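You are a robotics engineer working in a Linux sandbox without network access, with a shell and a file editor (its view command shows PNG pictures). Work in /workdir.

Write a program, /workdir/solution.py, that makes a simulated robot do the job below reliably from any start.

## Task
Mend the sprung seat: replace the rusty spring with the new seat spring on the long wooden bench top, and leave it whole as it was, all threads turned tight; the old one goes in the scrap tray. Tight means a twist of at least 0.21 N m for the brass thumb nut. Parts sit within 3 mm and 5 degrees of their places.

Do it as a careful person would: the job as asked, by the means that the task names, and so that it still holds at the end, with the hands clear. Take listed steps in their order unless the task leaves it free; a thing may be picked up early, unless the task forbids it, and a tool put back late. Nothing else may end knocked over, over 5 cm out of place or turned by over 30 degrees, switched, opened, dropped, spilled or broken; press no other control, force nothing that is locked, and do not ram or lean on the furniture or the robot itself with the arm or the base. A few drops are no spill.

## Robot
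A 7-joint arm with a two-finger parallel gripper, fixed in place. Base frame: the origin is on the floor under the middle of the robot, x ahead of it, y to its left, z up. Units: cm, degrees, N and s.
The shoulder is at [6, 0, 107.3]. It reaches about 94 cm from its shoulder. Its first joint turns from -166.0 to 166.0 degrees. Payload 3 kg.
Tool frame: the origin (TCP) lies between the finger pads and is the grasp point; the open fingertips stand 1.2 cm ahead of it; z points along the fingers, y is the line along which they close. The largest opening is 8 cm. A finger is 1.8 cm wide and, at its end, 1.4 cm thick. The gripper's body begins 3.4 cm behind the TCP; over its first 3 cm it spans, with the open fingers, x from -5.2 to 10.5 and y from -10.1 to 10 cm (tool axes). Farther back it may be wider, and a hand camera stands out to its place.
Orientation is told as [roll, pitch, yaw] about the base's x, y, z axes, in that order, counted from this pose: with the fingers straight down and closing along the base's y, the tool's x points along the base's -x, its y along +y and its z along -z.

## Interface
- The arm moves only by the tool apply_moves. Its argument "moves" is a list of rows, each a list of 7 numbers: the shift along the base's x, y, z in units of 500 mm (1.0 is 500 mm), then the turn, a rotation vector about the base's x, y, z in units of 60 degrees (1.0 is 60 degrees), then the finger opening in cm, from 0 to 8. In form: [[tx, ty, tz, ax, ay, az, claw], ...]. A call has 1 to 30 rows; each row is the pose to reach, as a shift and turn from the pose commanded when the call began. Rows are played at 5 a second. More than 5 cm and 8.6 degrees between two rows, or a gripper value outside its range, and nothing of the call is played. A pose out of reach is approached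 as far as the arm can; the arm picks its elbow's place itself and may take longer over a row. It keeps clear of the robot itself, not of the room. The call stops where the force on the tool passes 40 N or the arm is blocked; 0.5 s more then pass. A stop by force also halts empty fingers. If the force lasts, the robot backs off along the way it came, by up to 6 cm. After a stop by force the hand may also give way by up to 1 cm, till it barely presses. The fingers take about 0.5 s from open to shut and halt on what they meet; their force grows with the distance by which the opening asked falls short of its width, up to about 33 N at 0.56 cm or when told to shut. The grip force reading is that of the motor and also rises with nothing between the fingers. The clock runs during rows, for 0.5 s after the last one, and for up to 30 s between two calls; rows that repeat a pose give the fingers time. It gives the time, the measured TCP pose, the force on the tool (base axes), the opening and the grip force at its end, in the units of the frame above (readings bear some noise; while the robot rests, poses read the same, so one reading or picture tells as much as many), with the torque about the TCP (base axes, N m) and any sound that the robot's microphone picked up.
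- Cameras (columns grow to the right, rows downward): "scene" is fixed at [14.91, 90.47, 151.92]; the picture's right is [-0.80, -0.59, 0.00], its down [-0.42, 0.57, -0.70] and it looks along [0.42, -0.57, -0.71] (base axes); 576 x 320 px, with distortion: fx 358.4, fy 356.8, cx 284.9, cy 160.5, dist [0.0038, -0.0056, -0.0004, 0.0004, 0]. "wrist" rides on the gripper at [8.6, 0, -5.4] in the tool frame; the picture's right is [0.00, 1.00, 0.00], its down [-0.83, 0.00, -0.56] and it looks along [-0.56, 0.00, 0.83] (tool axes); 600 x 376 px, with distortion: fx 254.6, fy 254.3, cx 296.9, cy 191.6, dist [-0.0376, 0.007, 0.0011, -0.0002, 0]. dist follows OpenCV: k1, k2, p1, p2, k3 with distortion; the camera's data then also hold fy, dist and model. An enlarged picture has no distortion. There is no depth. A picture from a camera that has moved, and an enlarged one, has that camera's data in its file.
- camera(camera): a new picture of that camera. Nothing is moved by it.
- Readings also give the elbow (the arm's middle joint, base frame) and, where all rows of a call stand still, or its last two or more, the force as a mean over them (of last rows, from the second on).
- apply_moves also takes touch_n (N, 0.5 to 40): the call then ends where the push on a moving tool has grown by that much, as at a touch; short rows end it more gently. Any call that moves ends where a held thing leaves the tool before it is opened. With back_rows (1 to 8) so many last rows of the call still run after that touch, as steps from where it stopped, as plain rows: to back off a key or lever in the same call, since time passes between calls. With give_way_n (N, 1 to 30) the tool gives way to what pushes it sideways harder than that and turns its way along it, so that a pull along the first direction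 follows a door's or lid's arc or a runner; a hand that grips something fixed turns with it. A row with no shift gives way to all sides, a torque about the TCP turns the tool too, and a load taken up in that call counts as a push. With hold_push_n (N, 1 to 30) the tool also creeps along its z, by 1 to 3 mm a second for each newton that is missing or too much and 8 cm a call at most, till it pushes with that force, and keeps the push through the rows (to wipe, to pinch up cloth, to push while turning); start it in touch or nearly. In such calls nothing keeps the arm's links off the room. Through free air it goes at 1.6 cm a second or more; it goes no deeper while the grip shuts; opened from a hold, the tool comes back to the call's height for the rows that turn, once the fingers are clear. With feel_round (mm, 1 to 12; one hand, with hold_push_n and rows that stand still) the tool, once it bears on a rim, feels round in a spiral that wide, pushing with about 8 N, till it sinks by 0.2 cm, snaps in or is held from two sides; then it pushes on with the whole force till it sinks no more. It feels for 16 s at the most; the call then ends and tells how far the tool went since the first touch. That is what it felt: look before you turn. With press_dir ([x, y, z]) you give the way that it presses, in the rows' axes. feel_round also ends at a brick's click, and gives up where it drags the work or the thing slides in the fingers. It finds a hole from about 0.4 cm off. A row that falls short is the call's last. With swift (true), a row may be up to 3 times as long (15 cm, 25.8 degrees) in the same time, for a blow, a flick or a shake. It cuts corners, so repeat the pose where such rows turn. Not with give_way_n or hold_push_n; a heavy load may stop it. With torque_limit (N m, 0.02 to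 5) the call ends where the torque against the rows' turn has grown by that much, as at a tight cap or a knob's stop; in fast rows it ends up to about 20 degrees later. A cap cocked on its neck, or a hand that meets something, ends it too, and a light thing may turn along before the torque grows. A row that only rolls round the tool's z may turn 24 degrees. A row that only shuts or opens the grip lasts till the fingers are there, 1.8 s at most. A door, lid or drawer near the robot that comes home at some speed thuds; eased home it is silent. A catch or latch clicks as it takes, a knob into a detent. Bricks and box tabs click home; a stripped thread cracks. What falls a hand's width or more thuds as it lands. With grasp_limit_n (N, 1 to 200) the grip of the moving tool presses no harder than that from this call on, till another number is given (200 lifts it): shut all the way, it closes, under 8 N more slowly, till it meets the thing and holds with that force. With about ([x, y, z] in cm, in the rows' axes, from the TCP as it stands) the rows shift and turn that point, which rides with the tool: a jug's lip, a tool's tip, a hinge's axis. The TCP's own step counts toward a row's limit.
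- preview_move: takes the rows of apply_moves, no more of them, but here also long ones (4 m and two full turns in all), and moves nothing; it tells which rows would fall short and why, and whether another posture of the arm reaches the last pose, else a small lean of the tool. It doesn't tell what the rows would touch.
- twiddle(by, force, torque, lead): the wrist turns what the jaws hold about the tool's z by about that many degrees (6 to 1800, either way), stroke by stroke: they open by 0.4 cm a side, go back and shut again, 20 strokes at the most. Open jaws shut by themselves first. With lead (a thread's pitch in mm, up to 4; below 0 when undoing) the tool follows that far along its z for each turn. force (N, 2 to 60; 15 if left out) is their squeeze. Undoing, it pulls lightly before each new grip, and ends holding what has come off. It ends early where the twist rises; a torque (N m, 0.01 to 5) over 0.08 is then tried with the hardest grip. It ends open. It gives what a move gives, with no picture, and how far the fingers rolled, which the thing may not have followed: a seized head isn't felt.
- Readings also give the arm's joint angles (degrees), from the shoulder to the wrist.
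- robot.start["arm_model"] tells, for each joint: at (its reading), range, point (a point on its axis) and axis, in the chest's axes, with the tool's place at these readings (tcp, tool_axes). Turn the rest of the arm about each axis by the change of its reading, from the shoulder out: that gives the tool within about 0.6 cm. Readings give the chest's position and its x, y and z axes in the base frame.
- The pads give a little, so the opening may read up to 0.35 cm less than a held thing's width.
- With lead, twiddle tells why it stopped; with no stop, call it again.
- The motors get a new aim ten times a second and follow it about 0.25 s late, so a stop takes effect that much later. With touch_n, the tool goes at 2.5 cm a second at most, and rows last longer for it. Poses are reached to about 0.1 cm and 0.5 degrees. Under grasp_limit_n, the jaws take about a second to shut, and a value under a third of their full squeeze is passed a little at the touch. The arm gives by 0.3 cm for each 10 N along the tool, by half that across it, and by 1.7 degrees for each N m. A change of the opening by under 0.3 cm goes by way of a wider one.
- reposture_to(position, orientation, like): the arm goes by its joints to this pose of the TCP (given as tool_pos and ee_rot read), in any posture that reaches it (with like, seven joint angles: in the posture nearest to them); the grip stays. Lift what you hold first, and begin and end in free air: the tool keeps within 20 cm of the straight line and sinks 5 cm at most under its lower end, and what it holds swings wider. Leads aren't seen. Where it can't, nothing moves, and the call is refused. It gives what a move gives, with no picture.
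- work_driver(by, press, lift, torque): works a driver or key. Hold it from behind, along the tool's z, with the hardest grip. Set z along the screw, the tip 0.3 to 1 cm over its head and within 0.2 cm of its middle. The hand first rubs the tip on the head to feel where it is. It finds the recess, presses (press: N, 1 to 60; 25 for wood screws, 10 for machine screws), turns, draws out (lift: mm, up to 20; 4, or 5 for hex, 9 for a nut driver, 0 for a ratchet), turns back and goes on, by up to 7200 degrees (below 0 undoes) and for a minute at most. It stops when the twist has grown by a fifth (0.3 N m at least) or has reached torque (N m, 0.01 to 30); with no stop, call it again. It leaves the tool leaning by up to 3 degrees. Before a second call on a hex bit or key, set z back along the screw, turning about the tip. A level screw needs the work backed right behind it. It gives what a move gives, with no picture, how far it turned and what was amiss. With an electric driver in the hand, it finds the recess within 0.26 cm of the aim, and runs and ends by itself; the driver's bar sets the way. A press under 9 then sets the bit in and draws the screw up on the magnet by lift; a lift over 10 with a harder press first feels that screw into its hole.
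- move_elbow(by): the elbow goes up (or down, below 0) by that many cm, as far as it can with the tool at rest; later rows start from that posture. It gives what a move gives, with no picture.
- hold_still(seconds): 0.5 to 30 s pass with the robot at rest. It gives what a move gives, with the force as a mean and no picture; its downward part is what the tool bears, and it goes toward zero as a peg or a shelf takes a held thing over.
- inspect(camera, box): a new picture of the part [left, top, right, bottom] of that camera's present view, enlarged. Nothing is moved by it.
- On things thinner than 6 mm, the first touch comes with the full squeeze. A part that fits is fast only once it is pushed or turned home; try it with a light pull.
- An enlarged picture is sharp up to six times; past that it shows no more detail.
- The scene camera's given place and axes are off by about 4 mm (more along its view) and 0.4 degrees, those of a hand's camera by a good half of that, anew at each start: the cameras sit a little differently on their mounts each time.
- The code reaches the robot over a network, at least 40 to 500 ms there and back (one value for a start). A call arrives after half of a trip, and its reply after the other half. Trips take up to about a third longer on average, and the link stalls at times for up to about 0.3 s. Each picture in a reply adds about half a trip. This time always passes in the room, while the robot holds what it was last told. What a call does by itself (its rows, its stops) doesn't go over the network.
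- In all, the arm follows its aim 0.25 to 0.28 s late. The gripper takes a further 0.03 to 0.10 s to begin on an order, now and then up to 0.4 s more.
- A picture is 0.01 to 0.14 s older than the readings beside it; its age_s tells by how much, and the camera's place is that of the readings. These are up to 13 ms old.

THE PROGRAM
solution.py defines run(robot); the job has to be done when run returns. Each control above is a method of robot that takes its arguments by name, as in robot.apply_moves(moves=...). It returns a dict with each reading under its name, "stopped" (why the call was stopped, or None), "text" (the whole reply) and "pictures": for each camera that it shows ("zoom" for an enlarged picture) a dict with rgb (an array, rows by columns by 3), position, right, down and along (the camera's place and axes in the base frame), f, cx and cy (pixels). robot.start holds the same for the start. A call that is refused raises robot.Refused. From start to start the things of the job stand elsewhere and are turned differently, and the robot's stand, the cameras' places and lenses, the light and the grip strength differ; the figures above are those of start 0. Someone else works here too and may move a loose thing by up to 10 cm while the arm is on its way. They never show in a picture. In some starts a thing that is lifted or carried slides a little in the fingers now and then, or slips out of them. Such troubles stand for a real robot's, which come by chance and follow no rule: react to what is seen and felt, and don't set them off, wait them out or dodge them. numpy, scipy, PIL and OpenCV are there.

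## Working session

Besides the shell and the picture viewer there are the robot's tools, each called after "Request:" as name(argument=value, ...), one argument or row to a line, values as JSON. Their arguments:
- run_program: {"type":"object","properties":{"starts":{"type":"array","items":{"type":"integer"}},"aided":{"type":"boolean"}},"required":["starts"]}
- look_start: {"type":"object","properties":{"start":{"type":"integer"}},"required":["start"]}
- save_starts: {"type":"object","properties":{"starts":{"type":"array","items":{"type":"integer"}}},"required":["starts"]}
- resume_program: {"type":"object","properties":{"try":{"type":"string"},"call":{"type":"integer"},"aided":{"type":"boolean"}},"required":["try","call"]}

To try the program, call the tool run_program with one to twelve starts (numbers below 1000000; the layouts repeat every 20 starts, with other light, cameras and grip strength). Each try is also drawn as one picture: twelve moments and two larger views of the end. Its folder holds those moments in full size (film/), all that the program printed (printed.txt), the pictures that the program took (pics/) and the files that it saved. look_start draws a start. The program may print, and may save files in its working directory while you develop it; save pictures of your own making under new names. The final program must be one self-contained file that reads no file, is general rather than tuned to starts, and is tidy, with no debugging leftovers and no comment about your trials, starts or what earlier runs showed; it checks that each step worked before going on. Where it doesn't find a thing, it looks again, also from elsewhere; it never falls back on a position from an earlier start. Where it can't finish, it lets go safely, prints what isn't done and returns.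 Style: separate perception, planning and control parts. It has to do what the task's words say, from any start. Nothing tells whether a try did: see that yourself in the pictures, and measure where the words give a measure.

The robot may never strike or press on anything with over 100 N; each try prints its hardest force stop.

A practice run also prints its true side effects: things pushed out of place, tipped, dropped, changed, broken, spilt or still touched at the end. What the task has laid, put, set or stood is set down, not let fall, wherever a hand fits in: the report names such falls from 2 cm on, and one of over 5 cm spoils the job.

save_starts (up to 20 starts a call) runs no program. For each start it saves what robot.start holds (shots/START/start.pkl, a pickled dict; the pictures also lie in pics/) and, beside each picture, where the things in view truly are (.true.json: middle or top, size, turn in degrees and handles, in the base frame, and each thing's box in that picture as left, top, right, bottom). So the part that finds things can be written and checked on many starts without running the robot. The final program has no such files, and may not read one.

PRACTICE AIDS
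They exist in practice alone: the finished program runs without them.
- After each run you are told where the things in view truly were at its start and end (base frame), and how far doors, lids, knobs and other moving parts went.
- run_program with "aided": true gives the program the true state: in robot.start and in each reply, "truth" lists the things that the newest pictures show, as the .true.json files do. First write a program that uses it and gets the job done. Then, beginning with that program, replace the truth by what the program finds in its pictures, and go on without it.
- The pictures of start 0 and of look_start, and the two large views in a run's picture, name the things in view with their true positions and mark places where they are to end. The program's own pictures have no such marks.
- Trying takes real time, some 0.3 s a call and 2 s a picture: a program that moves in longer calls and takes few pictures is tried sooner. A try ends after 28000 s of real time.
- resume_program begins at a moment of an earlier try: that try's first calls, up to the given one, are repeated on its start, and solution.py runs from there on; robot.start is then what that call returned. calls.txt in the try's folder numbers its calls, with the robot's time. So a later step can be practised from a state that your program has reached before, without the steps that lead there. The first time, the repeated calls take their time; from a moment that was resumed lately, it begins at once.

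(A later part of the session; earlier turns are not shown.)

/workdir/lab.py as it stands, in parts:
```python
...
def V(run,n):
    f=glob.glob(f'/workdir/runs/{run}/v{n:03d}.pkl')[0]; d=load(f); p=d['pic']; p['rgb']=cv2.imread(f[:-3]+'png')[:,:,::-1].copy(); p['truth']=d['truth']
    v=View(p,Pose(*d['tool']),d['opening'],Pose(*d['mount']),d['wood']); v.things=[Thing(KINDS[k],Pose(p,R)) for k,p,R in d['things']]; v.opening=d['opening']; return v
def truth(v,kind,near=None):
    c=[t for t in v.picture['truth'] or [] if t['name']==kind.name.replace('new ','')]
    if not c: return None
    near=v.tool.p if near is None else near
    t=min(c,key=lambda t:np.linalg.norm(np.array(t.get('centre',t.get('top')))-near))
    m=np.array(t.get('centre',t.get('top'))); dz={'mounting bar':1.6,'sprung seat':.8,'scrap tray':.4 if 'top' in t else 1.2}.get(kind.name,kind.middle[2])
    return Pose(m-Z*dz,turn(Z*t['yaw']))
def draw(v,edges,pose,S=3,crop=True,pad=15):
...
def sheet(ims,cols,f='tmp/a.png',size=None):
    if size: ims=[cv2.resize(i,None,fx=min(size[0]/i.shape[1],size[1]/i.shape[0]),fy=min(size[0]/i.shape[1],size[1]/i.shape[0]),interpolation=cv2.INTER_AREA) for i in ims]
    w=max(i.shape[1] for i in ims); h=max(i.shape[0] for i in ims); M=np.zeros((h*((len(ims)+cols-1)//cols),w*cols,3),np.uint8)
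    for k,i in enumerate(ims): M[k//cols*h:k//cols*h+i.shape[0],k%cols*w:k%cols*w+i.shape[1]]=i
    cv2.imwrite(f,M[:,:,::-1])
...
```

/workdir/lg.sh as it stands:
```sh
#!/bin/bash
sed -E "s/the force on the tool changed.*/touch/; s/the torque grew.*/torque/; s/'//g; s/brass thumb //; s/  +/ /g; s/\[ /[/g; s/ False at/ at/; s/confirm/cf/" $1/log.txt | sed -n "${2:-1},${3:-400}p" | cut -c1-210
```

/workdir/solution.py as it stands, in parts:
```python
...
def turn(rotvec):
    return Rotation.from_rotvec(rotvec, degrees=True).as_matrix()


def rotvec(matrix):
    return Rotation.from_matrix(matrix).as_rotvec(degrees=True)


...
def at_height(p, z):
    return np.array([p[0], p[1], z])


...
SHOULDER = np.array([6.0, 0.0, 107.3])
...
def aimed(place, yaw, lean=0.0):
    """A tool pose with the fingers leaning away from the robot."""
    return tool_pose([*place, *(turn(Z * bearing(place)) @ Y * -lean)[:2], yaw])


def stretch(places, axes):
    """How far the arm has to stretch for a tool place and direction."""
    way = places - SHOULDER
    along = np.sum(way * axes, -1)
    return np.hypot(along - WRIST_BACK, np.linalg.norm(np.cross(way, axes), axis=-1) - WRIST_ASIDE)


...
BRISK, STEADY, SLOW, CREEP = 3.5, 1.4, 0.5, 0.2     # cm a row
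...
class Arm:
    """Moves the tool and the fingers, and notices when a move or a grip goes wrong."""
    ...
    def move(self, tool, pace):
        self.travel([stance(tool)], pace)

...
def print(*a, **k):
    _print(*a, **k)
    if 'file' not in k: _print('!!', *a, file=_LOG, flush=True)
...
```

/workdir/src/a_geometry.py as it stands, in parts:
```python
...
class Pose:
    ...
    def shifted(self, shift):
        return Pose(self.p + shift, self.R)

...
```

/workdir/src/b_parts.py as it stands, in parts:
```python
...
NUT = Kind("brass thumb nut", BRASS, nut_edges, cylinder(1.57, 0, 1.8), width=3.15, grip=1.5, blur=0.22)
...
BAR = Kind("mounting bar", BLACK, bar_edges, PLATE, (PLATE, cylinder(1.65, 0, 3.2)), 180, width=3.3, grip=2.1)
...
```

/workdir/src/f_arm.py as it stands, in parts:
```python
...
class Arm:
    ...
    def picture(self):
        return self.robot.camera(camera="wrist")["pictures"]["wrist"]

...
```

Request:
run_program(
  starts=[7,10,17,23,26,29,31,33,34,35,36,39],
  aided=true,
)

```text
start 7: the program ran to its end; ended at 1011 s after 449 calls; force stops 0; side effects: none; picture: runs/019_start7/film.png
truly, at the start (base frame, cm): sprung seat middle [60.3, 15.7, 80.4], turned -96.0 degrees; seat spring middle [61.1, 24.1, 82.1], turned -96.0 degrees; seat spring middle [51.1, 45.3, 76.5], turned -18.0 degrees; seat spring middle [59.4, 7.2, 82.1], turned -96.0 degrees; mounting bar middle [60.3, 15.7, 86.2], turned -96.0 degrees; brass thumb nut middle [61.1, 24.1, 86.0], turned -96.0 degrees; brass thumb nut middle [59.4, 7.2, 86.0], turned -96.0 degrees; rusty spring middle [60.3, 15.7, 82.1], turned -96.0 degrees; scrap tray top [53.1, -13.2, 74.4], turned -95.0 degrees; tension spring middle [39.7, 21.5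, 74.9], turned -103.0 degrees
truly, at the end (base frame, cm): sprung seat middle [60.3, 15.7, 80.4], turned -96.0 degrees; seat spring middle [61.1, 24.1, 82.1], turned -96.0 degrees; seat spring middle [60.2, 15.7, 82.1], turned -41.0 degrees; seat spring middle [59.5, 7.2, 82.1], turned -95.0 degrees; mounting bar middle [60.2, 15.7, 86.2], turned -96.0 degrees; brass thumb nut middle [61.1, 24.1, 86.0], turned -35.0 degrees; brass thumb nut middle [59.5, 7.2, 86.0], turned -41.0 degrees; rusty spring middle [53.3, -13.3, 76.9], turned -125.0 degrees; scrap tray top [53.1, -13.3, 74.4], turned -95.0 degrees; tension spring middle [39.7, 21.5, 74.9], turned -103.0 degrees; scrap tray middle [53.1, -13.3, 75.2], turned -95.0 degrees; leaflet middle [87.7, 12.6, 87.3], turned -92.0 degrees
take the first nut off: it bears on something
The seat is mended.

start 10: the program ran to its end; ended at 862 s after 407 calls; force stops 0; side effects: none; picture: runs/019_start10/film.png
truly, at the start (base frame, cm): sprung seat middle [57.4, 44.6, 80.4], turned -95.0 degrees; seat spring middle [58.2, 53.1, 82.1], turned -95.0 degrees; seat spring middle [53.1, 69.8, 76.5], turned 59.0 degrees; seat spring middle [56.7, 36.2, 82.1], turned -95.0 degrees; mounting bar middle [57.4, 44.6, 86.2], turned -95.0 degrees; brass thumb nut middle [58.2, 53.1, 86.0], turned -95.0 degrees; brass thumb nut middle [56.7, 36.2, 86.0], turned -95.0 degrees; rusty spring middle [57.4, 44.6, 82.1], turned -95.0 degrees; scrap tray top [62.8, 15.6, 74.4], turned -101.0 degrees; tension spring middle [39.7, 51.5, 74.9], turned -103.0 degrees; scrap tray middle [62.8, 15.6, 75.2], turned -101.0 degrees
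truly, at the end (base frame, cm): sprung seat middle [57.4, 44.6, 80.4], turned -95.0 degrees; seat spring middle [58.1, 53.1, 82.1], turned -95.0 degrees; seat spring middle [57.3, 44.5, 82.1], turned 55.0 degrees; seat spring middle [56.7, 36.1, 82.1], turned -95.0 degrees; mounting bar middle [57.5, 44.6, 86.2], turned -95.0 degrees; brass thumb nut middle [58.1, 53.1, 86.0], turned -39.0 degrees; brass thumb nut middle [56.7, 36.1, 86.0], turned -43.0 degrees; rusty spring middle [63.0, 15.9, 76.9], turned -122.0 degrees; scrap tray top [62.8, 15.6, 74.4], turned -101.0 degrees; tension spring middle [39.7, 51.5, 74.9], turned -103.0 degrees; scrap tray middle [62.8, 15.6, 75.2], turned -101.0 degrees; leaflet middle [84.7, 53.5, 87.3], turned -95.0 degrees
The seat is mended.

start 17: the program ran to its end; ended at 873 s after 429 calls; force stops 0; side effects: none; picture: runs/019_start17/film.png
truly, at the start (base frame, cm): sprung seat middle [64.3, 39.1, 80.4], turned -102.0 degrees; seat spring middle [66.1, 47.4, 82.1], turned -102.0 degrees; seat spring middle [65.1, 65.1, 76.5], turned -145.0 degrees; seat spring middle [62.6, 30.8, 82.1], turned -102.0 degrees; mounting bar middle [64.3, 39.1, 86.2], turned -102.0 degrees; brass thumb nut middle [66.1, 47.4, 86.0], turned -102.0 degrees; brass thumb nut middle [62.6, 30.8, 86.0], turned -102.0 degrees; rusty spring middle [64.3, 39.1, 82.1], turned -102.0 degrees; scrap tray top [51.0, 11.1, 74.4], turned -79.0 degrees; large bobbin middle [57.7, -13.5, 76.1], turned -90.0 degrees; bobbin case middle [57.7, -20.3, 76.2], turned -90.0 degrees; tension nut middle [63.5, -13.5, 75.6], turned -90.0 degrees; parts block middle [64.7, -16.8, 74.8], turned -90.0 degrees; bay cover plate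 middle [70.9, -14.3, 75.5], turned -90.0 degrees; reel collar middle [71.3, -21.0, 75.4], turned -90.0 degrees; scrap tray middle [51.0, 11.1, 75.2], turned -79.0 degrees
truly, at the end (base frame, cm): sprung seat middle [64.3, 39.1, 80.4], turned -102.0 degrees; seat spring middle [66.1, 47.4, 82.1], turned -102.0 degrees; seat spring middle [64.4, 39.1, 82.1], turned 123.0 degrees; seat spring middle [62.6, 30.8, 82.1], turned -102.0 degrees; mounting bar middle [64.3, 39.1, 86.2], turned -102.0 degrees; brass thumb nut middle [66.0, 47.4, 86.0], turned -49.0 degrees; brass thumb nut middle [62.6, 30.8, 86.0], turned -47.0 degrees; rusty spring middle [51.1, 11.1, 76.9], turned -119.0 degrees; scrap tray top [51.0, 11.1, 74.4], turned -79.0 degrees; tension spring middle [44.7, 46.5, 74.9], turned -103.0 degrees; scrap tray middle [51.0, 11.1, 75.2], turned -79.0 degrees; leaflet middle [92.6, 48.4, 87.3], turned -89.0 degrees
fit the new spring: it can't be put on from this grip
The seat is mended.

start 23: the program ran to its end; ended at 742 s after 427 calls; force stops 0; side effects: none; picture: runs/019_start23/film.png
truly, at the start (base frame, cm): sprung seat middle [59.5, 15.5, 80.4], turned -93.0 degrees; seat spring middle [59.9, 24.0, 82.1], turned -93.0 degrees; seat spring middle [50.6, 39.5, 76.5], turned 180.0 degrees; seat spring middle [59.1, 7.0, 82.1], turned -93.0 degrees; mounting bar middle [59.5, 15.5, 86.2], turned -93.0 degrees; brass thumb nut middle [59.9, 24.0, 86.0], turned -93.0 degrees; brass thumb nut middle [59.1, 7.0, 86.0], turned -93.0 degrees; rusty spring middle [59.5, 15.5, 82.1], turned -93.0 degrees; scrap tray top [55.3, -11.9, 74.4], turned -122.0 degrees; scrap tray middle [55.3, -11.9, 75.2], turned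 -122.0 degrees; tension spring middle [39.7, 21.5, 74.9], turned -103.0 degrees
truly, at the end (base frame, cm): sprung seat middle [59.5, 15.5, 80.4], turned -93.0 degrees; seat spring middle [59.9, 24.0, 82.1], turned -93.0 degrees; seat spring middle [59.6, 15.5, 82.1], turned 177.0 degrees; seat spring middle [59.0, 7.0, 82.1], turned -93.0 degrees; mounting bar middle [59.5, 15.5, 86.2], turned -93.0 degrees; brass thumb nut middle [59.9, 24.0, 86.0], turned -37.0 degrees; brass thumb nut middle [59.0, 7.0, 86.0], turned -47.0 degrees; rusty spring middle [55.3, -11.9, 76.9], turned -122.0 degrees; scrap tray top [55.4, -11.9, 74.4], turned -122.0 degrees; tension spring middle [39.7, 21.5, 74.9], turned -103.0 degrees; scrap tray middle [55.4, -11.9, 75.2], turned -122.0 degrees; leaflet middle [87.5, 19.6, 87.3], turned -92.0 degrees
The seat is mended.

start 26: the program ran to its end; ended at 914 s after 415 calls; force stops 0; side effects: none; picture: runs/019_start26/film.png
truly, at the start (base frame, cm): sprung seat middle [61.1, 10.9, 80.4], turned -94.0 degrees; seat spring middle [61.6, 19.4, 82.1], turned -94.0 degrees; seat spring middle [62.2, 34.8, 76.5], turned 56.0 degrees; seat spring middle [60.5, 2.4, 82.1], turned -94.0 degrees; mounting bar middle [61.1, 10.9, 86.2], turned -94.0 degrees; brass thumb nut middle [61.6, 19.4, 86.0], turned -94.0 degrees; brass thumb nut middle [60.5, 2.4, 86.0], turned -94.0 degrees; rusty spring middle [61.1, 10.9, 82.1], turned -94.0 degrees; scrap tray top [51.6, -23.8, 74.4], turned -120.0 degrees; tension spring middle [44.7, 11.5, 74.9], turned -103.0 degrees
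truly, at the end (base frame, cm): sprung seat middle [61.1, 10.9, 80.4], turned -94.0 degrees; seat spring middle [61.6, 19.4, 82.1], turned -94.0 degrees; seat spring middle [61.1, 10.9, 82.1], turned 84.0 degrees; seat spring middle [60.5, 2.5, 82.1], turned -94.0 degrees; mounting bar middle [61.0, 10.9, 86.2], turned -94.0 degrees; brass thumb nut middle [61.6, 19.4, 86.0], turned -41.0 degrees; brass thumb nut middle [60.5, 2.4, 86.0], turned -43.0 degrees; rusty spring middle [51.9, -23.7, 76.9], turned -120.0 degrees; scrap tray top [51.7, -23.8, 74.4], turned -120.0 degrees; tension spring middle [44.7, 11.5, 74.9], turned -103.0 degrees; leaflet middle [88.8, 7.2, 87.3], turned -91.0 degrees; scrap tray middle [51.7, -23.8, 75.2], turned -120.0 degrees
The seat is mended.

start 29: the program ran to its end; ended at 511 s after 242 calls; force stops 0; side effects: none; picture: runs/019_start29/film.png
truly, at the start (base frame, cm): sprung seat middle [60.1, 3.6, 80.4], turned -87.0 degrees; seat spring middle [59.6, 12.1, 82.1], turned -87.0 degrees; seat spring middle [65.8, 26.2, 76.5], turned -147.0 degrees; seat spring middle [60.5, -4.9, 82.1], turned -87.0 degrees; mounting bar middle [60.1, 3.6, 86.2], turned -87.0 degrees; brass thumb nut middle [59.6, 12.1, 86.0], turned -87.0 degrees; brass thumb nut middle [60.5, -4.9, 86.0], turned -87.0 degrees; rusty spring middle [60.1, 3.6, 82.1], turned -87.0 degrees; scrap tray top [60.6, -26.3, 74.4], turned -94.0 degrees
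truly, at the end (base frame, cm): sprung seat middle [60.0, 3.6, 80.4], turned -87.0 degrees; seat spring middle [59.5, 12.1, 82.1], turned -87.0 degrees; mounting bar middle [31.2, 13.6, 75.6], turned -137.0 degrees; brass thumb nut middle [52.1, 31.6, 74.9], turned -8.0 degrees; brass thumb nut middle [40.0, -12.4, 74.9], turned -6.0 degrees; rusty spring middle [60.8, -26.3, 76.9], turned -64.0 degrees; scrap tray top [60.6, -26.3, 74.4], turned -94.0 degrees; large bobbin middle [52.7, -48.5, 76.1], turned -90.0 degrees; tension nut middle [58.5, -48.5, 75.6], turned -90.0 degrees
put the bar back: it is no longer where it was
Stopped: the mounting bar wasn't found. Not done: put the bar back; screw the first nut on; screw the second nut on; tighten the first nut; tighten the second nut; check the work.

start 31: the program ran to its end; ended at 899 s after 437 calls; force stops 0; side effects: none; picture: runs/019_start31/film.png
truly, at the start (base frame, cm): sprung seat middle [57.5, 6.2, 80.4], turned -79.0 degrees; seat spring middle [55.9, 14.6, 82.1], turned -79.0 degrees; seat spring middle [62.4, 35.4, 76.5], turned -92.0 degrees; seat spring middle [59.0, -2.1, 82.1], turned -79.0 degrees; mounting bar middle [57.5, 6.2, 86.2], turned -79.0 degrees; brass thumb nut middle [55.9, 14.6, 86.0], turned -79.0 degrees; brass thumb nut middle [59.0, -2.1, 86.0], turned -79.0 degrees; rusty spring middle [57.5, 6.2, 82.1], turned -79.0 degrees; scrap tray top [65.0, -21.5, 74.4], turned -77.0 degrees; tension spring middle [39.7, 11.5, 74.9], turned -103.0 degrees
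truly, at the end (base frame, cm): sprung seat middle [57.4, 6.2, 80.4], turned -79.0 degrees; seat spring middle [55.9, 14.5, 82.1], turned -79.0 degrees; seat spring middle [57.5, 6.2, 82.1], turned -92.0 degrees; seat spring middle [59.0, -2.1, 82.1], turned -79.0 degrees; mounting bar middle [57.3, 6.2, 86.2], turned -79.0 degrees; brass thumb nut middle [55.8, 14.5, 86.0], turned -21.0 degrees; brass thumb nut middle [59.0, -2.2, 86.0], turned -21.0 degrees; rusty spring middle [65.0, -21.6, 76.9], turned -57.0 degrees; scrap tray top [65.1, -21.5, 74.4], turned -77.0 degrees; tension spring middle [39.7, 11.5, 74.9], turned -103.0 degrees; leaflet middle [85.5, 2.7, 87.3], turned -90.0 degrees; scrap tray middle [65.1, -21.5, 75.2], turned -77.0 degrees
The seat is mended.

start 33: the program ran to its end; ended at 755 s after 301 calls; force stops 0; side effects: none; picture: runs/019_start33/film.png
truly, at the start (base frame, cm): sprung seat middle [57.4, 3.3, 80.4], turned -91.0 degrees; seat spring middle [57.6, 11.8, 82.1], turned -91.0 degrees; seat spring middle [60.0, 33.1, 76.5], turned -6.0 degrees; seat spring middle [57.2, -5.2, 82.1], turned -91.0 degrees; mounting bar middle [57.4, 3.3, 86.2], turned -91.0 degrees; brass thumb nut middle [57.6, 11.8, 86.0], turned -91.0 degrees; brass thumb nut middle [57.2, -5.2, 86.0], turned -91.0 degrees; rusty spring middle [57.4, 3.3, 82.1], turned -91.0 degrees; scrap tray top [59.0, -27.4, 74.4], turned -73.0 degrees; tension spring middle [39.7, 11.5, 74.9], turned -103.0 degrees
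truly, at the end (base frame, cm): sprung seat middle [57.4, 3.3, 80.4], turned -91.0 degrees; seat spring middle [57.6, 11.8, 82.1], turned -91.0 degrees; seat spring middle [57.4, 3.3, 82.1], turned -7.0 degrees; seat spring middle [57.2, -5.2, 82.1], turned -91.0 degrees; mounting bar middle [39.4, -6.3, 75.6], turned -91.0 degrees; brass thumb nut middle [49.5, 31.3, 74.9], turned -16.0 degrees; brass thumb nut middle [45.3, -24.7, 74.9], turned -8.0 degrees; rusty spring middle [59.1, -27.4, 76.9], turned -123.0 degrees; scrap tray top [59.0, -27.5, 74.4], turned -73.0 degrees; leaflet middle [89.1, -55.0, 87.3], turned -90.0 degrees; bay cover plate middle [65.9, -49.3, 75.5], turned -90.0 degrees; leaflet middle [81.3, -6.0, 87.3], turned -89.0 degrees; scrap tray middle [59.0, -27.5, 75.2], turned -73.0 degrees
put the bar back: the hand met something on its way in
put the bar back: the hand met something on its way in
put the bar back: the hand met something on its way in
put the bar back: the hand met something on its way in
put the bar back: the arm didn't get where it was sent
put the bar back: the arm didn't get where it was sent
Stopped: it went wrong again and again. Not done: put the bar back; screw the first nut on; screw the second nut on; tighten the first nut; tighten the second nut; check the work.

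start 34: the program ran to its end; ended at 781 s after 442 calls; force stops 0; side effects: none; picture: runs/019_start34/film.png
truly, at the start (base frame, cm): sprung seat middle [65.3, 19.7, 80.4], turned -79.0 degrees; seat spring middle [63.6, 28.0, 82.1], turned -79.0 degrees; seat spring middle [49.5, 56.2, 76.5], turned 150.0 degrees; seat spring middle [66.9, 11.4, 82.1], turned -79.0 degrees; mounting bar middle [65.3, 19.7, 86.2], turned -79.0 degrees; brass thumb nut middle [63.6, 28.0, 86.0], turned -79.0 degrees; brass thumb nut middle [66.9, 11.4, 86.0], turned -79.0 degrees; rusty spring middle [65.3, 19.7, 82.1], turned -79.0 degrees; scrap tray top [68.1, -9.6, 74.4], turned -100.0 degrees; tension spring middle [44.7, 26.5, 74.9], turned -103.0 degrees
truly, at the end (base frame, cm): sprung seat middle [65.3, 19.7, 80.4], turned -79.0 degrees; seat spring middle [63.6, 28.0, 82.1], turned -79.0 degrees; seat spring middle [65.4, 19.7, 82.1], turned -179.0 degrees; seat spring middle [66.9, 11.4, 82.1], turned -79.0 degrees; mounting bar middle [65.3, 19.7, 86.2], turned -79.0 degrees; brass thumb nut middle [63.6, 28.0, 86.0], turned -28.0 degrees; brass thumb nut middle [66.9, 11.4, 86.0], turned -21.0 degrees; rusty spring middle [68.2, -9.7, 76.9], turned -60.0 degrees; scrap tray top [68.1, -9.6, 74.4], turned -100.0 degrees; tension spring middle [44.7, 26.5, 74.9], turned -103.0 degrees; leaflet middle [92.3, 19.6, 87.3], turned -88.0 degrees; scrap tray middle [68.1, -9.6, 75.2], turned -100.0 degrees
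The seat is mended.

start 35: the program ran to its end; ended at 583 s after 283 calls; force stops 0; side effects: none; picture: runs/019_start35/film.png
truly, at the start (base frame, cm): sprung seat middle [57.6, 17.3, 80.4], turned -97.0 degrees; seat spring middle [58.7, 25.8, 82.1], turned -97.0 degrees; seat spring middle [62.0, 39.2, 76.5], turned -87.0 degrees; seat spring middle [56.5, 8.9, 82.1], turned -97.0 degrees; mounting bar middle [57.6, 17.3, 86.2], turned -97.0 degrees; brass thumb nut middle [58.7, 25.8, 86.0], turned -97.0 degrees; brass thumb nut middle [56.5, 8.9, 86.0], turned -97.0 degrees; rusty spring middle [57.6, 17.3, 82.1], turned -97.0 degrees; scrap tray top [50.3, -13.5, 74.4], turned -66.0 degrees; tension spring middle [39.7, 21.5, 74.9], turned -103.0 degrees
truly, at the end (base frame, cm): sprung seat middle [57.6, 17.3, 80.4], turned -97.0 degrees; seat spring middle [58.8, 25.7, 82.1], turned -98.0 degrees; seat spring middle [57.5, 17.3, 82.1], turned -103.0 degrees; seat spring middle [56.6, 8.9, 82.1], turned -98.0 degrees; mounting bar middle [39.4, 5.4, 75.6], turned -72.0 degrees; brass thumb nut middle [37.5, 29.4, 74.9], turned -15.0 degrees; brass thumb nut middle [63.7, -12.7, 74.9], turned -19.0 degrees; rusty spring middle [50.4, -13.3, 76.9], turned -126.0 degrees; scrap tray top [50.3, -13.5, 74.4], turned -66.0 degrees; leaflet middle [84.6, 12.2, 87.3], turned -95.0 degrees
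lift the bar off: it slipped out of the fingers
Stopped: the mounting bar wasn't found. Not done: put the bar back; screw the first nut on; screw the second nut on; tighten the first nut; tighten the second nut; check the work.

start 36: the program ran to its end; ended at 975 s after 431 calls; force stops 0; side effects: none; picture: runs/019_start36/film.png
truly, at the start (base frame, cm): sprung seat middle [60.2, 34.8, 80.4], turned -89.0 degrees; seat spring middle [60.0, 43.3, 82.1], turned -89.0 degrees; seat spring middle [56.9, 67.3, 76.5], turned 50.0 degrees; seat spring middle [60.5, 26.3, 82.1], turned -89.0 degrees; mounting bar middle [60.2, 34.8, 86.2], turned -89.0 degrees; brass thumb nut middle [60.0, 43.3, 86.0], turned -89.0 degrees; brass thumb nut middle [60.5, 26.3, 86.0], turned -89.0 degrees; rusty spring middle [60.2, 34.8, 82.1], turned -89.0 degrees; scrap tray top [53.8, 6.6, 74.4], turned -91.0 degrees; large bobbin middle [52.7, -18.5, 76.1], turned -90.0 degrees; bobbin case middle [52.7, -25.3, 76.2], turned -90.0 degrees; tension nut middle [58.5, -18.5, 75.6], turned -90.0 degrees; scrap tray middle [53.8, 6.6, 75.2], turned -91.0 degrees; parts block middle [59.7, -21.8, 74.8], turned -90.0 degrees
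truly, at the end (base frame, cm): sprung seat middle [60.2, 34.8, 80.4], turned -89.0 degrees; seat spring middle [60.0, 43.3, 82.1], turned -88.0 degrees; seat spring middle [60.3, 34.9, 82.1], turned 48.0 degrees; seat spring middle [60.4, 26.3, 82.1], turned -88.0 degrees; mounting bar middle [60.2, 34.8, 86.2], turned -89.0 degrees; brass thumb nut middle [60.0, 43.3, 86.0], turned -40.0 degrees; brass thumb nut middle [60.4, 26.3, 86.0], turned -34.0 degrees; rusty spring middle [53.6, 6.6, 76.9], turned -111.0 degrees; scrap tray top [53.8, 6.6, 74.4], turned -91.0 degrees; tension spring middle [39.7, 41.5, 74.9], turned -103.0 degrees; scrap tray middle [53.8, 6.6, 75.2], turned -91.0 degrees; leaflet middle [85.5, 46.7, 87.3], turned -92.0 degrees
fit the new spring: it is no longer where it was
The seat is mended.

start 39: the program ran to its end; ended at 872 s after 449 calls; force stops 0; side effects: none; picture: runs/019_start39/film.png
truly, at the start (base frame, cm): sprung seat middle [65.4, 11.1, 80.4], turned -84.0 degrees; seat spring middle [64.5, 19.6, 82.1], turned -84.0 degrees; seat spring middle [63.6, 36.0, 76.5], turned 18.0 degrees; seat spring middle [66.4, 2.7, 82.1], turned -84.0 degrees; mounting bar middle [65.4, 11.1, 86.2], turned -84.0 degrees; brass thumb nut middle [64.5, 19.6, 86.0], turned -84.0 degrees; brass thumb nut middle [66.4, 2.7, 86.0], turned -84.0 degrees; rusty spring middle [65.4, 11.1, 82.1], turned -84.0 degrees; scrap tray top [59.7, -20.1, 74.4], turned -59.0 degrees; scrap tray middle [59.7, -20.1, 75.2], turned -59.0 degrees; tension spring middle [44.7, 16.5, 74.9], turned -103.0 degrees
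truly, at the end (base frame, cm): sprung seat middle [65.4, 11.2, 80.4], turned -84.0 degrees; seat spring middle [64.5, 19.6, 82.1], turned -84.0 degrees; seat spring middle [65.5, 11.2, 82.1], turned 13.0 degrees; seat spring middle [66.4, 2.8, 82.1], turned -83.0 degrees; mounting bar middle [65.5, 11.3, 86.2], turned -84.0 degrees; brass thumb nut middle [64.4, 19.6, 86.0], turned -24.0 degrees; brass thumb nut middle [66.4, 2.7, 86.0], turned -31.0 degrees; rusty spring middle [59.7, -19.9, 76.9], turned -59.0 degrees; scrap tray top [59.7, -20.1, 74.4], turned -59.0 degrees; tension spring middle [44.7, 16.5, 74.9], turned -103.0 degrees; leaflet middle [91.2, 2.7, 87.3], turned -94.0 degrees; scrap tray middle [59.7, -20.1, 75.2], turned -59.0 degrees
The seat is mended.
```

```bash
cd /workdir; for s in 29 33 35; do echo "--- $s"; ./lg.sh runs/019_start$s | sed -n '/put the bar back/,$p' | head -24; done; echo; ./lg.sh runs/019_start35 | sed -n '/lift the bar/,/rusty/p'; echo; ./lg.sh runs/019_start7 | sed -n '/first nut off/,/second nut off/p'
```

```text
--- 29
 384.2 == put the bar back
 388.9 v53 cf mounting bar True 0.81 at[36.11 19.56 75.54] tilt0/0 err[0.01 -0.04 -0.06] dyaw0.4
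 392.3 v54 cf mounting bar False 0.03 
!! put the bar back: it is no longer where it was
 399.7 v56 cf mounting bar False 0.11 
 403.1 v57 cf mounting bar False 0.15 
 403.1 v57 cf mounting bar False 0.15 
 403.1 v57 cf mounting bar False 0.15 
 411.3 v58 cf mounting bar False 0.06 
 411.3 v58 cf mounting bar False 0.06 
 411.3 v58 cf mounting bar False 0.06 
 422.0 v59 cf mounting bar False 0.10 
 422.0 v59 cf mounting bar False 0.10 
 422.0 v59 cf mounting bar False 0.10 
 436.0 v61 cf mounting bar False 0.34 
 454.9 v64 cf mounting bar False 0.36 
 456.3 v65 cf mounting bar False 0.32 
 457.6 v66 cf mounting bar False 0.19 
 479.1 v70 cf mounting bar False 0.34 
!! Stopped: the mounting bar wasnt found. Not done: put the bar back; screw the first nut on; screw the second nut on; tighten the first nut; tighten the second nut; check the work.
 510.6 end
--- 33
 497.4 == put the bar back
 500.1 v52 cf mounting bar False 0.74 
 504.0 v53 cf mounting bar False 0.11 
 504.0 v53 cf mounting bar False 0.11 
 504.0 v53 cf mounting bar False 0.11 
 512.9 v54 cf mounting bar False 0.44 
 512.9 v54 cf mounting bar False 0.44 
 512.9 v54 cf mounting bar False 0.44 
 524.7 v55 cf mounting bar False 0.08 
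 524.7 v55 cf mounting bar False 0.08 
 533.0 v56 cf mounting bar True 0.61 at[39.33 -9.47 75.55] tilt0/0 err[-0.07 -2.87 -0.05] dyaw-0.2
 535.7 v57 cf mounting bar True 0.59 at[39.35 -9.5 75.55] tilt0/0 err[-0.05 -2.9 -0.05] dyaw-0.2
 539.2 move {touch_n: 6.0} [39.37, -9.41, 78.42] [0.0, 0.1, -1.1] F [-0.5, 1.0, 2.7] T 0.05 op 5.09 row 8: touch
 540.6 move {touch_n: 6.0} [39.37, -9.4, 78.42] [0.0, 0.1, -1.1] F [-0.9, 0.1, 4.8] T 0.04 op 5.05 row 2: touch
!! put the bar back: the hand met something on its way in
 545.5 v58 cf mounting bar False 0.59 
 549.4 v59 cf mounting bar False 0.41 
 549.4 v59 cf mounting bar False 0.41 
 549.4 v59 cf mounting bar False 0.41 
 557.8 v60 cf mounting bar False 0.42 
 557.8 v60 cf mounting bar False 0.42 
 557.8 v60 cf mounting bar False 0.42 
 569.4 v61 cf mounting bar False 0.08 
 577.7 v62 cf mounting bar True 0.65 at[39.34 -9.47 75.55] tilt0/0 err[-0.06 -2.87 -0.05] dyaw-0.2
--- 35
 440.7 == put the bar back
 442.5 v58 cf mounting bar False 0.82 
 445.7 v59 cf mounting bar False 0.24 
 445.7 v59 cf mounting bar False 0.24 
 445.7 v59 cf mounting bar False 0.24 
 453.3 v60 cf mounting bar False 0.49 
 453.3 v60 cf mounting bar False 0.49 
 453.3 v60 cf mounting bar False 0.49 
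 464.0 v61 cf mounting bar False 0.83 
 464.0 v61 cf mounting bar False 0.83 
 464.0 v61 cf mounting bar False 0.83 
 473.0 v62 cf mounting bar False 0.44 
 473.0 v62 cf mounting bar False 0.44 
 473.0 v62 cf mounting bar False 0.44 
 484.0 v64 cf mounting bar False 0.32 
 485.4 v65 cf mounting bar False 0.27 
 496.6 v67 cf mounting bar False 0.13 
 498.4 v68 cf mounting bar False 0.13 
 502.6 v69 cf mounting bar False 0.27 
 534.1 v73 cf mounting bar False 0.20 
 553.6 v76 cf mounting bar False 0.19 
 555.3 v77 cf mounting bar False 0.35 
 557.0 v78 cf mounting bar False 0.40 
 580.8 v81 cf mounting bar False 0.14 

 281.6 == lift the bar off
 285.0 v25 cf mounting bar True 0.75 at[57.59 17.35 86.19] tilt0/0 err[-0.01 0.05 -0.01] dyaw-0.6
 286.3 v26 cf mounting bar True 0.74 at[57.59 17.34 86.19] tilt0/0 err[-0.01 0.04 -0.01] dyaw-0.6
 288.5 v27 cf mounting bar True 0.77 at[57.6 17.36 86.19] tilt0/0 err[-0. 0.06 -0.01] dyaw-0.6
 293.1 v28 take mounting bar held [-0.02 0.02 2.07] op 3.28 stance [0. 0. -8.] free [0.03 0. -0.02] [0.01 0.16 -0. ] 0.75 at[57.62 17.46 86.19] tilt0/0 err[0.02 0.06 -0.01] dyaw-0.5
 296.2 v29 grip [0.01 -0. -0.01] [-0.04 0.1 -0.01] 0.88 at[57.59 17.46 89.76] tilt0/0 err[-0.01 0.06 -0.04] dyaw-0.5
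 299.5 move {touch_n: 4.0} [53.24, 15.52, 90.41] [0.3, -0.1, -2.2] F [0.5, 0.6, -0.5] T 0.02 op 3.45 row 4: touch
 299.5 v30 grip [2.43 0.04 0.83] [0.03 32.5 -0.23] 0.36 True at[51.67 15.65 88.84] tilt32/0 err[-1.43 0.95 7.64] dyaw6.1
!! lift the bar off: it slipped out of the fingers
 313.9 v30 cf mounting bar False 0.77 
 322.0 v32 cf mounting bar True 0.87 at[53.12 14.68 81.19] tilt0/0 err[0.02 -0.02 -0.01] dyaw0.1
 323.4 v33 cf mounting bar True 0.87 at[53.13 14.69 81.19] tilt0/0 err[0.03 -0.01 -0.01] dyaw0.1
 325.6 v34 cf mounting bar True 0.89 at[53.11 14.71 81.19] tilt0/0 err[0.01 0.01 -0.01] dyaw0.2
 330.1 v35 take mounting bar held [0.12 0.02 2.1 ] op 3.31 stance [-2. -12. -8.] free [0.06 0.01 -0.05] [-0.01 0.28 -0.01] 0.87 at[53.17 14.79 81.19] tilt0/0 err[0.07 -0.01 -0.01] dyaw0.1
 335.1 v36 grip [-0.01 -0. 0.01] [0.07 0.12 -0.08] 0.81 at[53.29 14.64 89.74] tilt0/0 err[-0.01 -0.06 0.04] dyaw0.1
 344.8 v37 grip [-0.01 -0. 0.01] [0.13 0.03 -0.07] 0.93 at[39.48 5.35 80.41] tilt0/0 err[-0.02 -0.05 0.01] dyaw-0.4
 351.8 move {touch_n: 6.0} [39.15, 5.31, 76.08] [-0.1, -11.8, 17.9] F [-0.4, -1.3, -2.2] T 0.12 op 3.31 row 4: touch
 352.8 move {touch_n: 6.0} [39.16, 5.35, 76.09] [-0.2, -11.8, 18.1] F [-0.1, 1.0, -5.0] T 0.0 op 3.31 row 2: touch
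 352.8 v38 grip [-0. -0.01 -0. ] [0.14 0.06 -0.18] 0.94 at[39.45 5.46 75.61] tilt0/0 err[0.05 0.06 0.01] dyaw-0.2
 352.8 lowered -0.0 off [-0.16 0.1 0.02]
 355.8 v39 cf mounting bar True 0.88 at[39.45 5.48 75.59] tilt0/0 err[0.05 0.08 -0.01] dyaw-0.1
 355.8 == put the rusty spring in the scrap tray

 91.4 == take the first nut off
 199.4 v21 take nut held [0.07 -0.01 1.53] op 3.05 stance [0. -0. 0.] free [0.07 0. -0.03] [0.07 0.84 -0. ] 0.93 at[61.08 24.12 86.69] tilt0/0 err[-0.02 0.02 -0.01]
 204.3 v22 grip [-0.07 -0.01 0.03] [0.21 -0.33 -0. ] 0.9 at[61.07 24.18 89.25] tilt0/0 err[-0.03 -0.02 -0.05]
 219.2 v23 grip [-0.1 -0. 0.08] [-0.22 0.27 0. ] 0.79 at[38.34 15.72 76.5 ] tilt0/0 err[-0.06 0.02 -0.1 ]
 222.0 move {touch_n: 6.0} [38.42, 15.59, 76.45] [0.2, -0.1, 0.0] F [-1.7, -0.4, 3.7] T 0.03 op 3.04 row 5: touch
 223.3 move {touch_n: 6.0} [38.41, 15.64, 76.45] [0.2, -0.1, 0.0] F [0.3, 0.0, -0.1] T -0.02 op 3.04 row 2: touch
 223.3 v24 grip [-0.55 -0.01 -1.17] [-2.18 21.01 0.44] 0.88 True at[39.2 15.59 76.9 ] tilt21/0 err[0.8 -0.01 2. ]
 223.3 lowered 1.57 off [0.59 -0.06 2.13]
!! take the first nut off: it bears on something
 255.3 move {touch_n: 6.0} [38.4, 15.64, 76.42] [0.2, -0.1, 0.0] F [0.2, 0.4, -0.1] T -0.01 op 3.04 row 2: touch
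 256.7 move {touch_n: 6.0} [38.37, 15.68, 76.44] [0.2, -0.1, 0.0] F [1.1, 0.7, 0.1] T 0.01 op 3.04 row 2: touch
 265.7 v26 cf nut False 0.10 
 274.2 v28 cf nut False 0.28 
 276.2 v29 cf nut False 0.43 
 278.2 v30 cf nut False 0.50 
 286.6 v32 cf nut True 0.65 at[38.38 15.67 74.84] tilt0/0 err[0.08 -0.03 -0.06]
 286.6 == take the second nut off
```

```bash
cd /workdir; cat > t20.py <<'E'
from lab import *
ims=[]
for r,n,k in (('019_start7',21,NUT),('019_start7',23,NUT),('019_start7',24,NUT),('019_start35',30,BAR)):
    v=V(r,n); T=truth(v,k).shifted(Z*-.06); ims.append(draw(v,k.edges,T,3,pad=50))
for n in (26,29,30,32):
    ims.append(V('019_start7',n).picture['rgb'])
sheet(ims,4,size=(480,400))
E
python t20.py; grep -h " True at" runs/019*/log.txt | grep " grip " | cut -c1-170
```

```text
 518.7 v66 grip [0.02 0.01 0.37] [ 0.02  0.54 -0.  ] 0.91 True at[58.17 53.13 88.91] tilt0/1 err[-0.03  0.03  0.11]
 204.4 v24 grip [-0.99  0.   -0.78] [-1.01 22.37  0.22] 0.85 True at[40.42 16.94 77.14] tilt22/0 err[ 1.32 -0.06  0.64]
 210.1 v25 grip [ 0.92 -0.    0.84] [  0.47 -22.23  -0.1 ] 0.84 True at[39.13 16.88 74.75] tilt1/0 err[ 0.03 -0.02 -0.15]
 188.8 v16 grip [-0.42 -0.01  0.22] [-0.31 -6.28 -0.01] 0.7 True at[49.72 31.34 76.3 ] tilt6/0 err[ 0.32  0.04 -0.2 ]
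 195.6 v17 grip [ 0.29 -0.01 -0.1 ] [0.21 6.57 0.01] 0.79 True at[49.61 31.35 74.73] tilt0/0 err[ 0.11  0.05 -0.17]
 147.0 v15 grip [-0.02 -0.01  0.42] [ 0.27 -0.3  -0.  ] 0.88 True at[37.57 29.38 76.06] tilt0/1 err[-0.03 -0.02 -0.04]
 299.5 v30 grip [2.43 0.04 0.83] [ 0.03 32.5  -0.23] 0.36 True at[51.67 15.65 88.84] tilt32/0 err[-1.43  0.95  7.64] dyaw6.1
 435.4 v56 grip [-0.31  0.01  1.34] [ 0.05 -1.31  0.  ] 0.76 True at[57.7  17.39 81.97] tilt1/0 err[ 0.2   0.09 -0.13]
 189.3 v18 grip [-1.08 -0.   -0.69] [ 0.51 22.95 -0.11] 0.84 True at[39.78 32.85 77.04] tilt24/0 err[1.58 0.05 0.34]
 195.6 v19 grip [ 1.12 -0.01  0.67] [  0.09 -23.12  -0.02] 0.84 True at[38.35 32.85 74.68] tilt1/0 err[ 0.25  0.05 -0.22]
 319.3 v25 grip [-0.54  0.   -1.08] [ 0.75 21.88 -0.17] 0.76 True at[39.17 24.85 77.44] tilt22/0 err[0.87 0.05 0.94]
 325.1 v26 grip [ 0.47 -0.02  1.12] [ -0.07 -22.26   0.02] 0.79 True at[38.31 24.79 74.78] tilt1/0 err[ 0.11 -0.01 -0.12]
 223.3 v24 grip [-0.55 -0.01 -1.17] [-2.18 21.01  0.44] 0.88 True at[39.2  15.59 76.9 ] tilt21/0 err[ 0.8  -0.01  2.  ]
```

View /workdir/tmp/a.png

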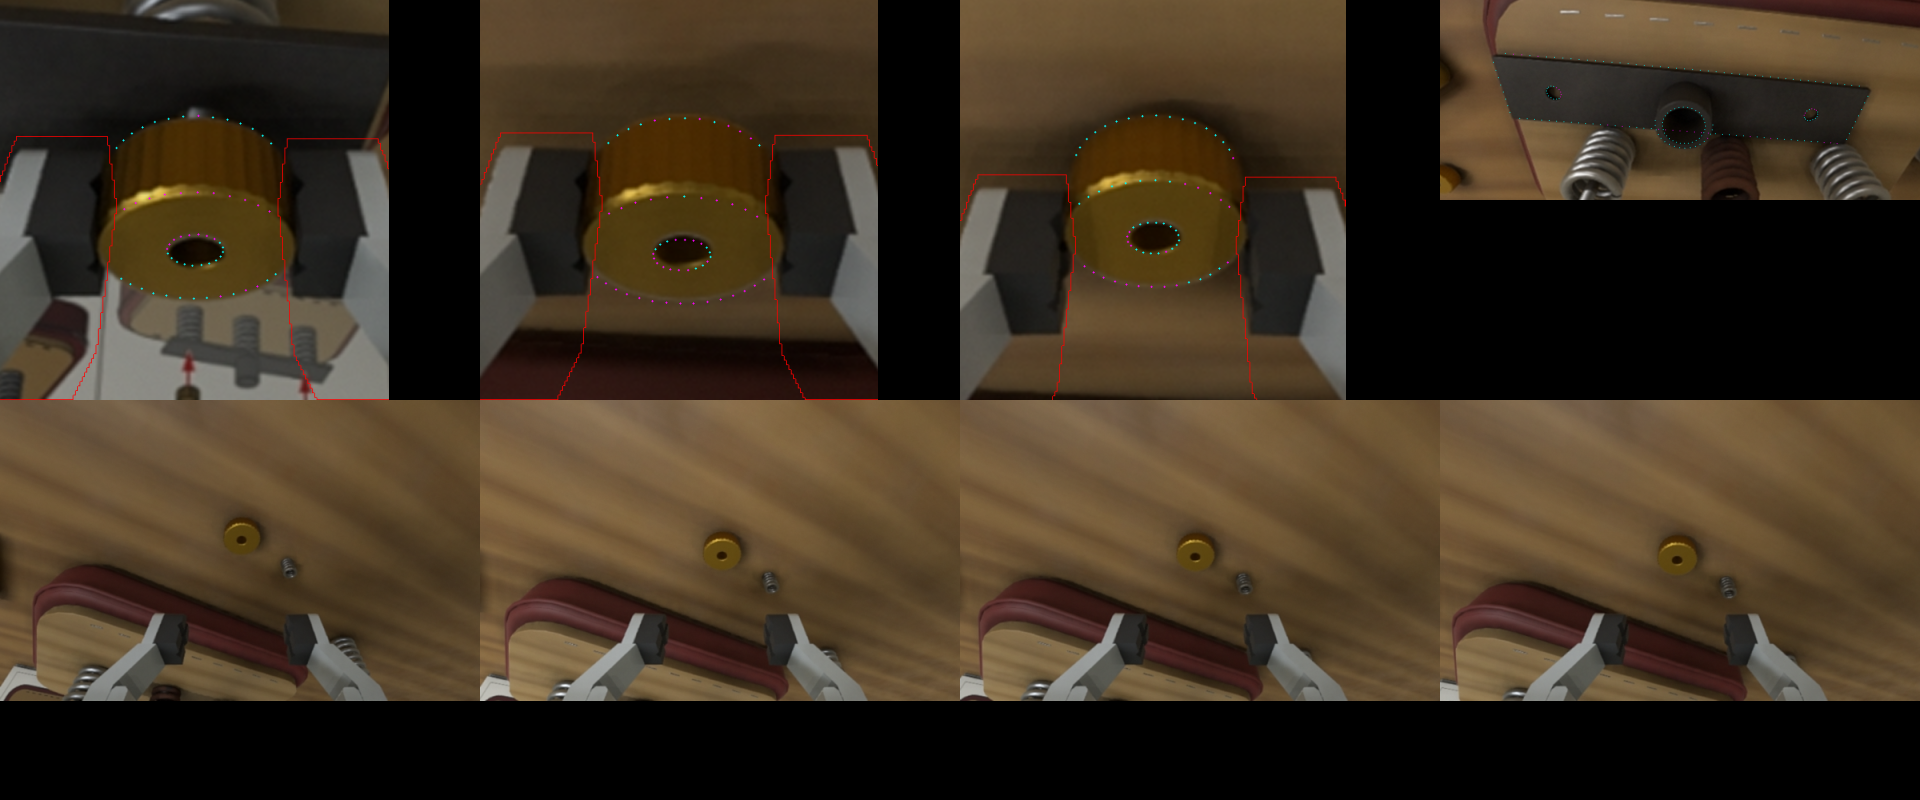

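```bash
cd /workdir; cat src/[a-f]*.py > solution.py; cat >> solution.py <<'E'
def run(robot):
    arm=Arm(robot)
    arm.move(aimed(np.array([45,10,100.]),0),BRISK)
    for z in (75.5,86,97):
      for lean in (15,0,-15,-30):
        out=[]
        for roll in (0,90,180,-90):
            best=None
            for r in range(34,11,-2):
                p=at_height(SHOULDER+turn(Z*15)@X*r,z); t=aimed(p,15+roll,lean)
                mid=aimed(at_height(SHOULDER+turn(Z*15)@X*40,z),15+roll*.6,lean)
                rows=[[*map(float,(q.p-arm.aim.p)/50),*map(float,rotvec(q.R@arm.aim.R.T)/60),5.0] for q in (mid,t)]
                txt=robot.preview_move(moves=rows)['text']
                if 'every row' not in txt: break
                best=(r,round(float(stretch(t.p,t.axis)),1))
            out.append((roll,best,txt.split(':')[2][:32] if 'every' not in txt else ''))
        print(z,lean,str(out).replace("'",""))
E
```

```text
(no output)
```

Request:
run_program(
  starts=[9],
  aided=true,
)

```text
start 9: the program ran to its end; ended at 21 s after 332 calls; force stops 0; side effects: none; picture: runs/020_start9/film.png
truly, at the start (base frame, cm): sprung seat middle [60.1, 3.6, 80.4], turned -87.0 degrees; seat spring middle [59.6, 12.1, 82.1], turned -87.0 degrees; seat spring middle [65.8, 26.2, 76.5], turned -147.0 degrees; seat spring middle [60.5, -4.9, 82.1], turned -87.0 degrees; mounting bar middle [60.1, 3.6, 86.2], turned -87.0 degrees; brass thumb nut middle [59.6, 12.1, 86.0], turned -87.0 degrees; brass thumb nut middle [60.5, -4.9, 86.0], turned -87.0 degrees; rusty spring middle [60.1, 3.6, 82.1], turned -87.0 degrees; scrap tray top [60.6, -26.3, 74.4], turned -94.0 degrees; scrap tray middle [60.6, -26.3, 75.2], turned -94.0 degrees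; tension spring middle [39.7, 11.5, 74.9], turned -103.0 degrees
truly, at the end (base frame, cm): sprung seat middle [60.1, 3.6, 80.4], turned -87.0 degrees; seat spring middle [59.6, 12.1, 82.1], turned -87.0 degrees; seat spring middle [65.8, 26.2, 76.5], turned -147.0 degrees; seat spring middle [60.5, -4.9, 82.1], turned -87.0 degrees; mounting bar middle [60.1, 3.6, 86.2], turned -87.0 degrees; brass thumb nut middle [59.6, 12.1, 86.0], turned -87.0 degrees; brass thumb nut middle [60.5, -4.9, 86.0], turned -87.0 degrees; rusty spring middle [60.1, 3.6, 82.1], turned -87.0 degrees; scrap tray top [60.6, -26.3, 74.4], turned -94.0 degrees; tension spring middle [39.7, 11.5, 74.9], turned -103.0 degrees; leaflet middle [84.9, 1.0, 87.3], turned -90.0 degrees
arm would meet the robots "), (180, (34, 24.6),  joint 6, 7 at its end (1 is at ), (-90, (22, 16.3), " the arm would meet the robots ")]
75.5 0 [(0, (22, 17.2), " the arm would meet the robots "), (90, (22, 17.2), " the arm would meet the robots "), (180, (16, 13.2), " the arm would meet the robots "), (-90, (22, 17.2), " the arm would meet the robots ")]
75.5 -15 [(0, (18, 17.6), " the arm would meet the robots "), (90, (20, 19.4), " the arm would meet the robots "), (180, None,  joint 7 at its end (1 is at the), (-90, (20, 19.4), " the arm would meet the robots ")]
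75.5 -30 [(0, (16, 21.0),  joint 4 at its end (1 is at the), (90, (18, 22.8), " the arm would meet the robots "), (180, None,  joint 2, 7 at its end (1 is at ), (-90, (18, 22.8), " the arm would meet the robots ")]
86 15 [(0, (30, 16.5),  joint 4 at its end (1 is at the), (90, (30, 16.5),  joint 4 at its end (1 is at the), (180, (30, 16.5),  joint 4 at its end (1 is at the), (-90, (30, 16.5),  joint 4 at its end (1 is at the)]
86 0 [(0, (26, 17.2),  joint 4 at its end (1 is at the), (90, (26, 17.2),  joint 4 at its end (1 is at the), (180, None,  joint 7 at its end (1 is at the), (-90, (26, 17.2),  joint 4 at its end (1 is at the)]
86 -15 [(0, (20, 16.9),  joint 2, 4 at its end (1 is at ), (90, (20, 16.9),  joint 2, 4 at its end (1 is at ), (180, None,  joint 2, 7 at its end (1 is at ), (-90, (20, 16.9),  joint 2, 4 at its end (1 is at )]
86 -30 [(0, (14, 16.8),  joint 2, 4 at its end (1 is at ), (90, (14, 16.8),  joint 2, 4 at its end (1 is at ), (180, None,  joint 2, 7 at its end (1 is at ), (-90, (14, 16.8),  joint 2, 4 at its end (1 is at )]
97 15 [(0, (32, 19.6), " the arm would meet the robots "), (90, (32, 19.6), " the arm would meet the robots "), (180, None,  joint 2, 7 at its end (1 is at ), (-90, (30, 17.8),  joint 2, 4 at its end (1 is at )]
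97 0 [(0, (24, 18.4), " the arm would meet the robots "), (90, (24, 18.4),  joint 2, 4 at its end (1 is at ), (180, None,  joint 2, 7 at its end (1 is at ), (-90, (24, 18.4), " the arm would meet the robots ")]
97 -15 [(0, (20, 20.7), " the arm would meet the robots "), (90, (20, 20.7), " the arm would meet the robots "), (180, (24, 24.0), " the arm would meet the robots "), (-90, (20, 20.7), " the arm would meet the robots ")]
97 -30 [(0, (16, 22.3), " the arm would meet the robots "), (90, (16, 22.3),  joint 4 at its end (1 is at the), (180, (16, 22.3), " the arm would meet the robots "), (-90, (16, 22.3), " the arm would meet the robots ")]
```

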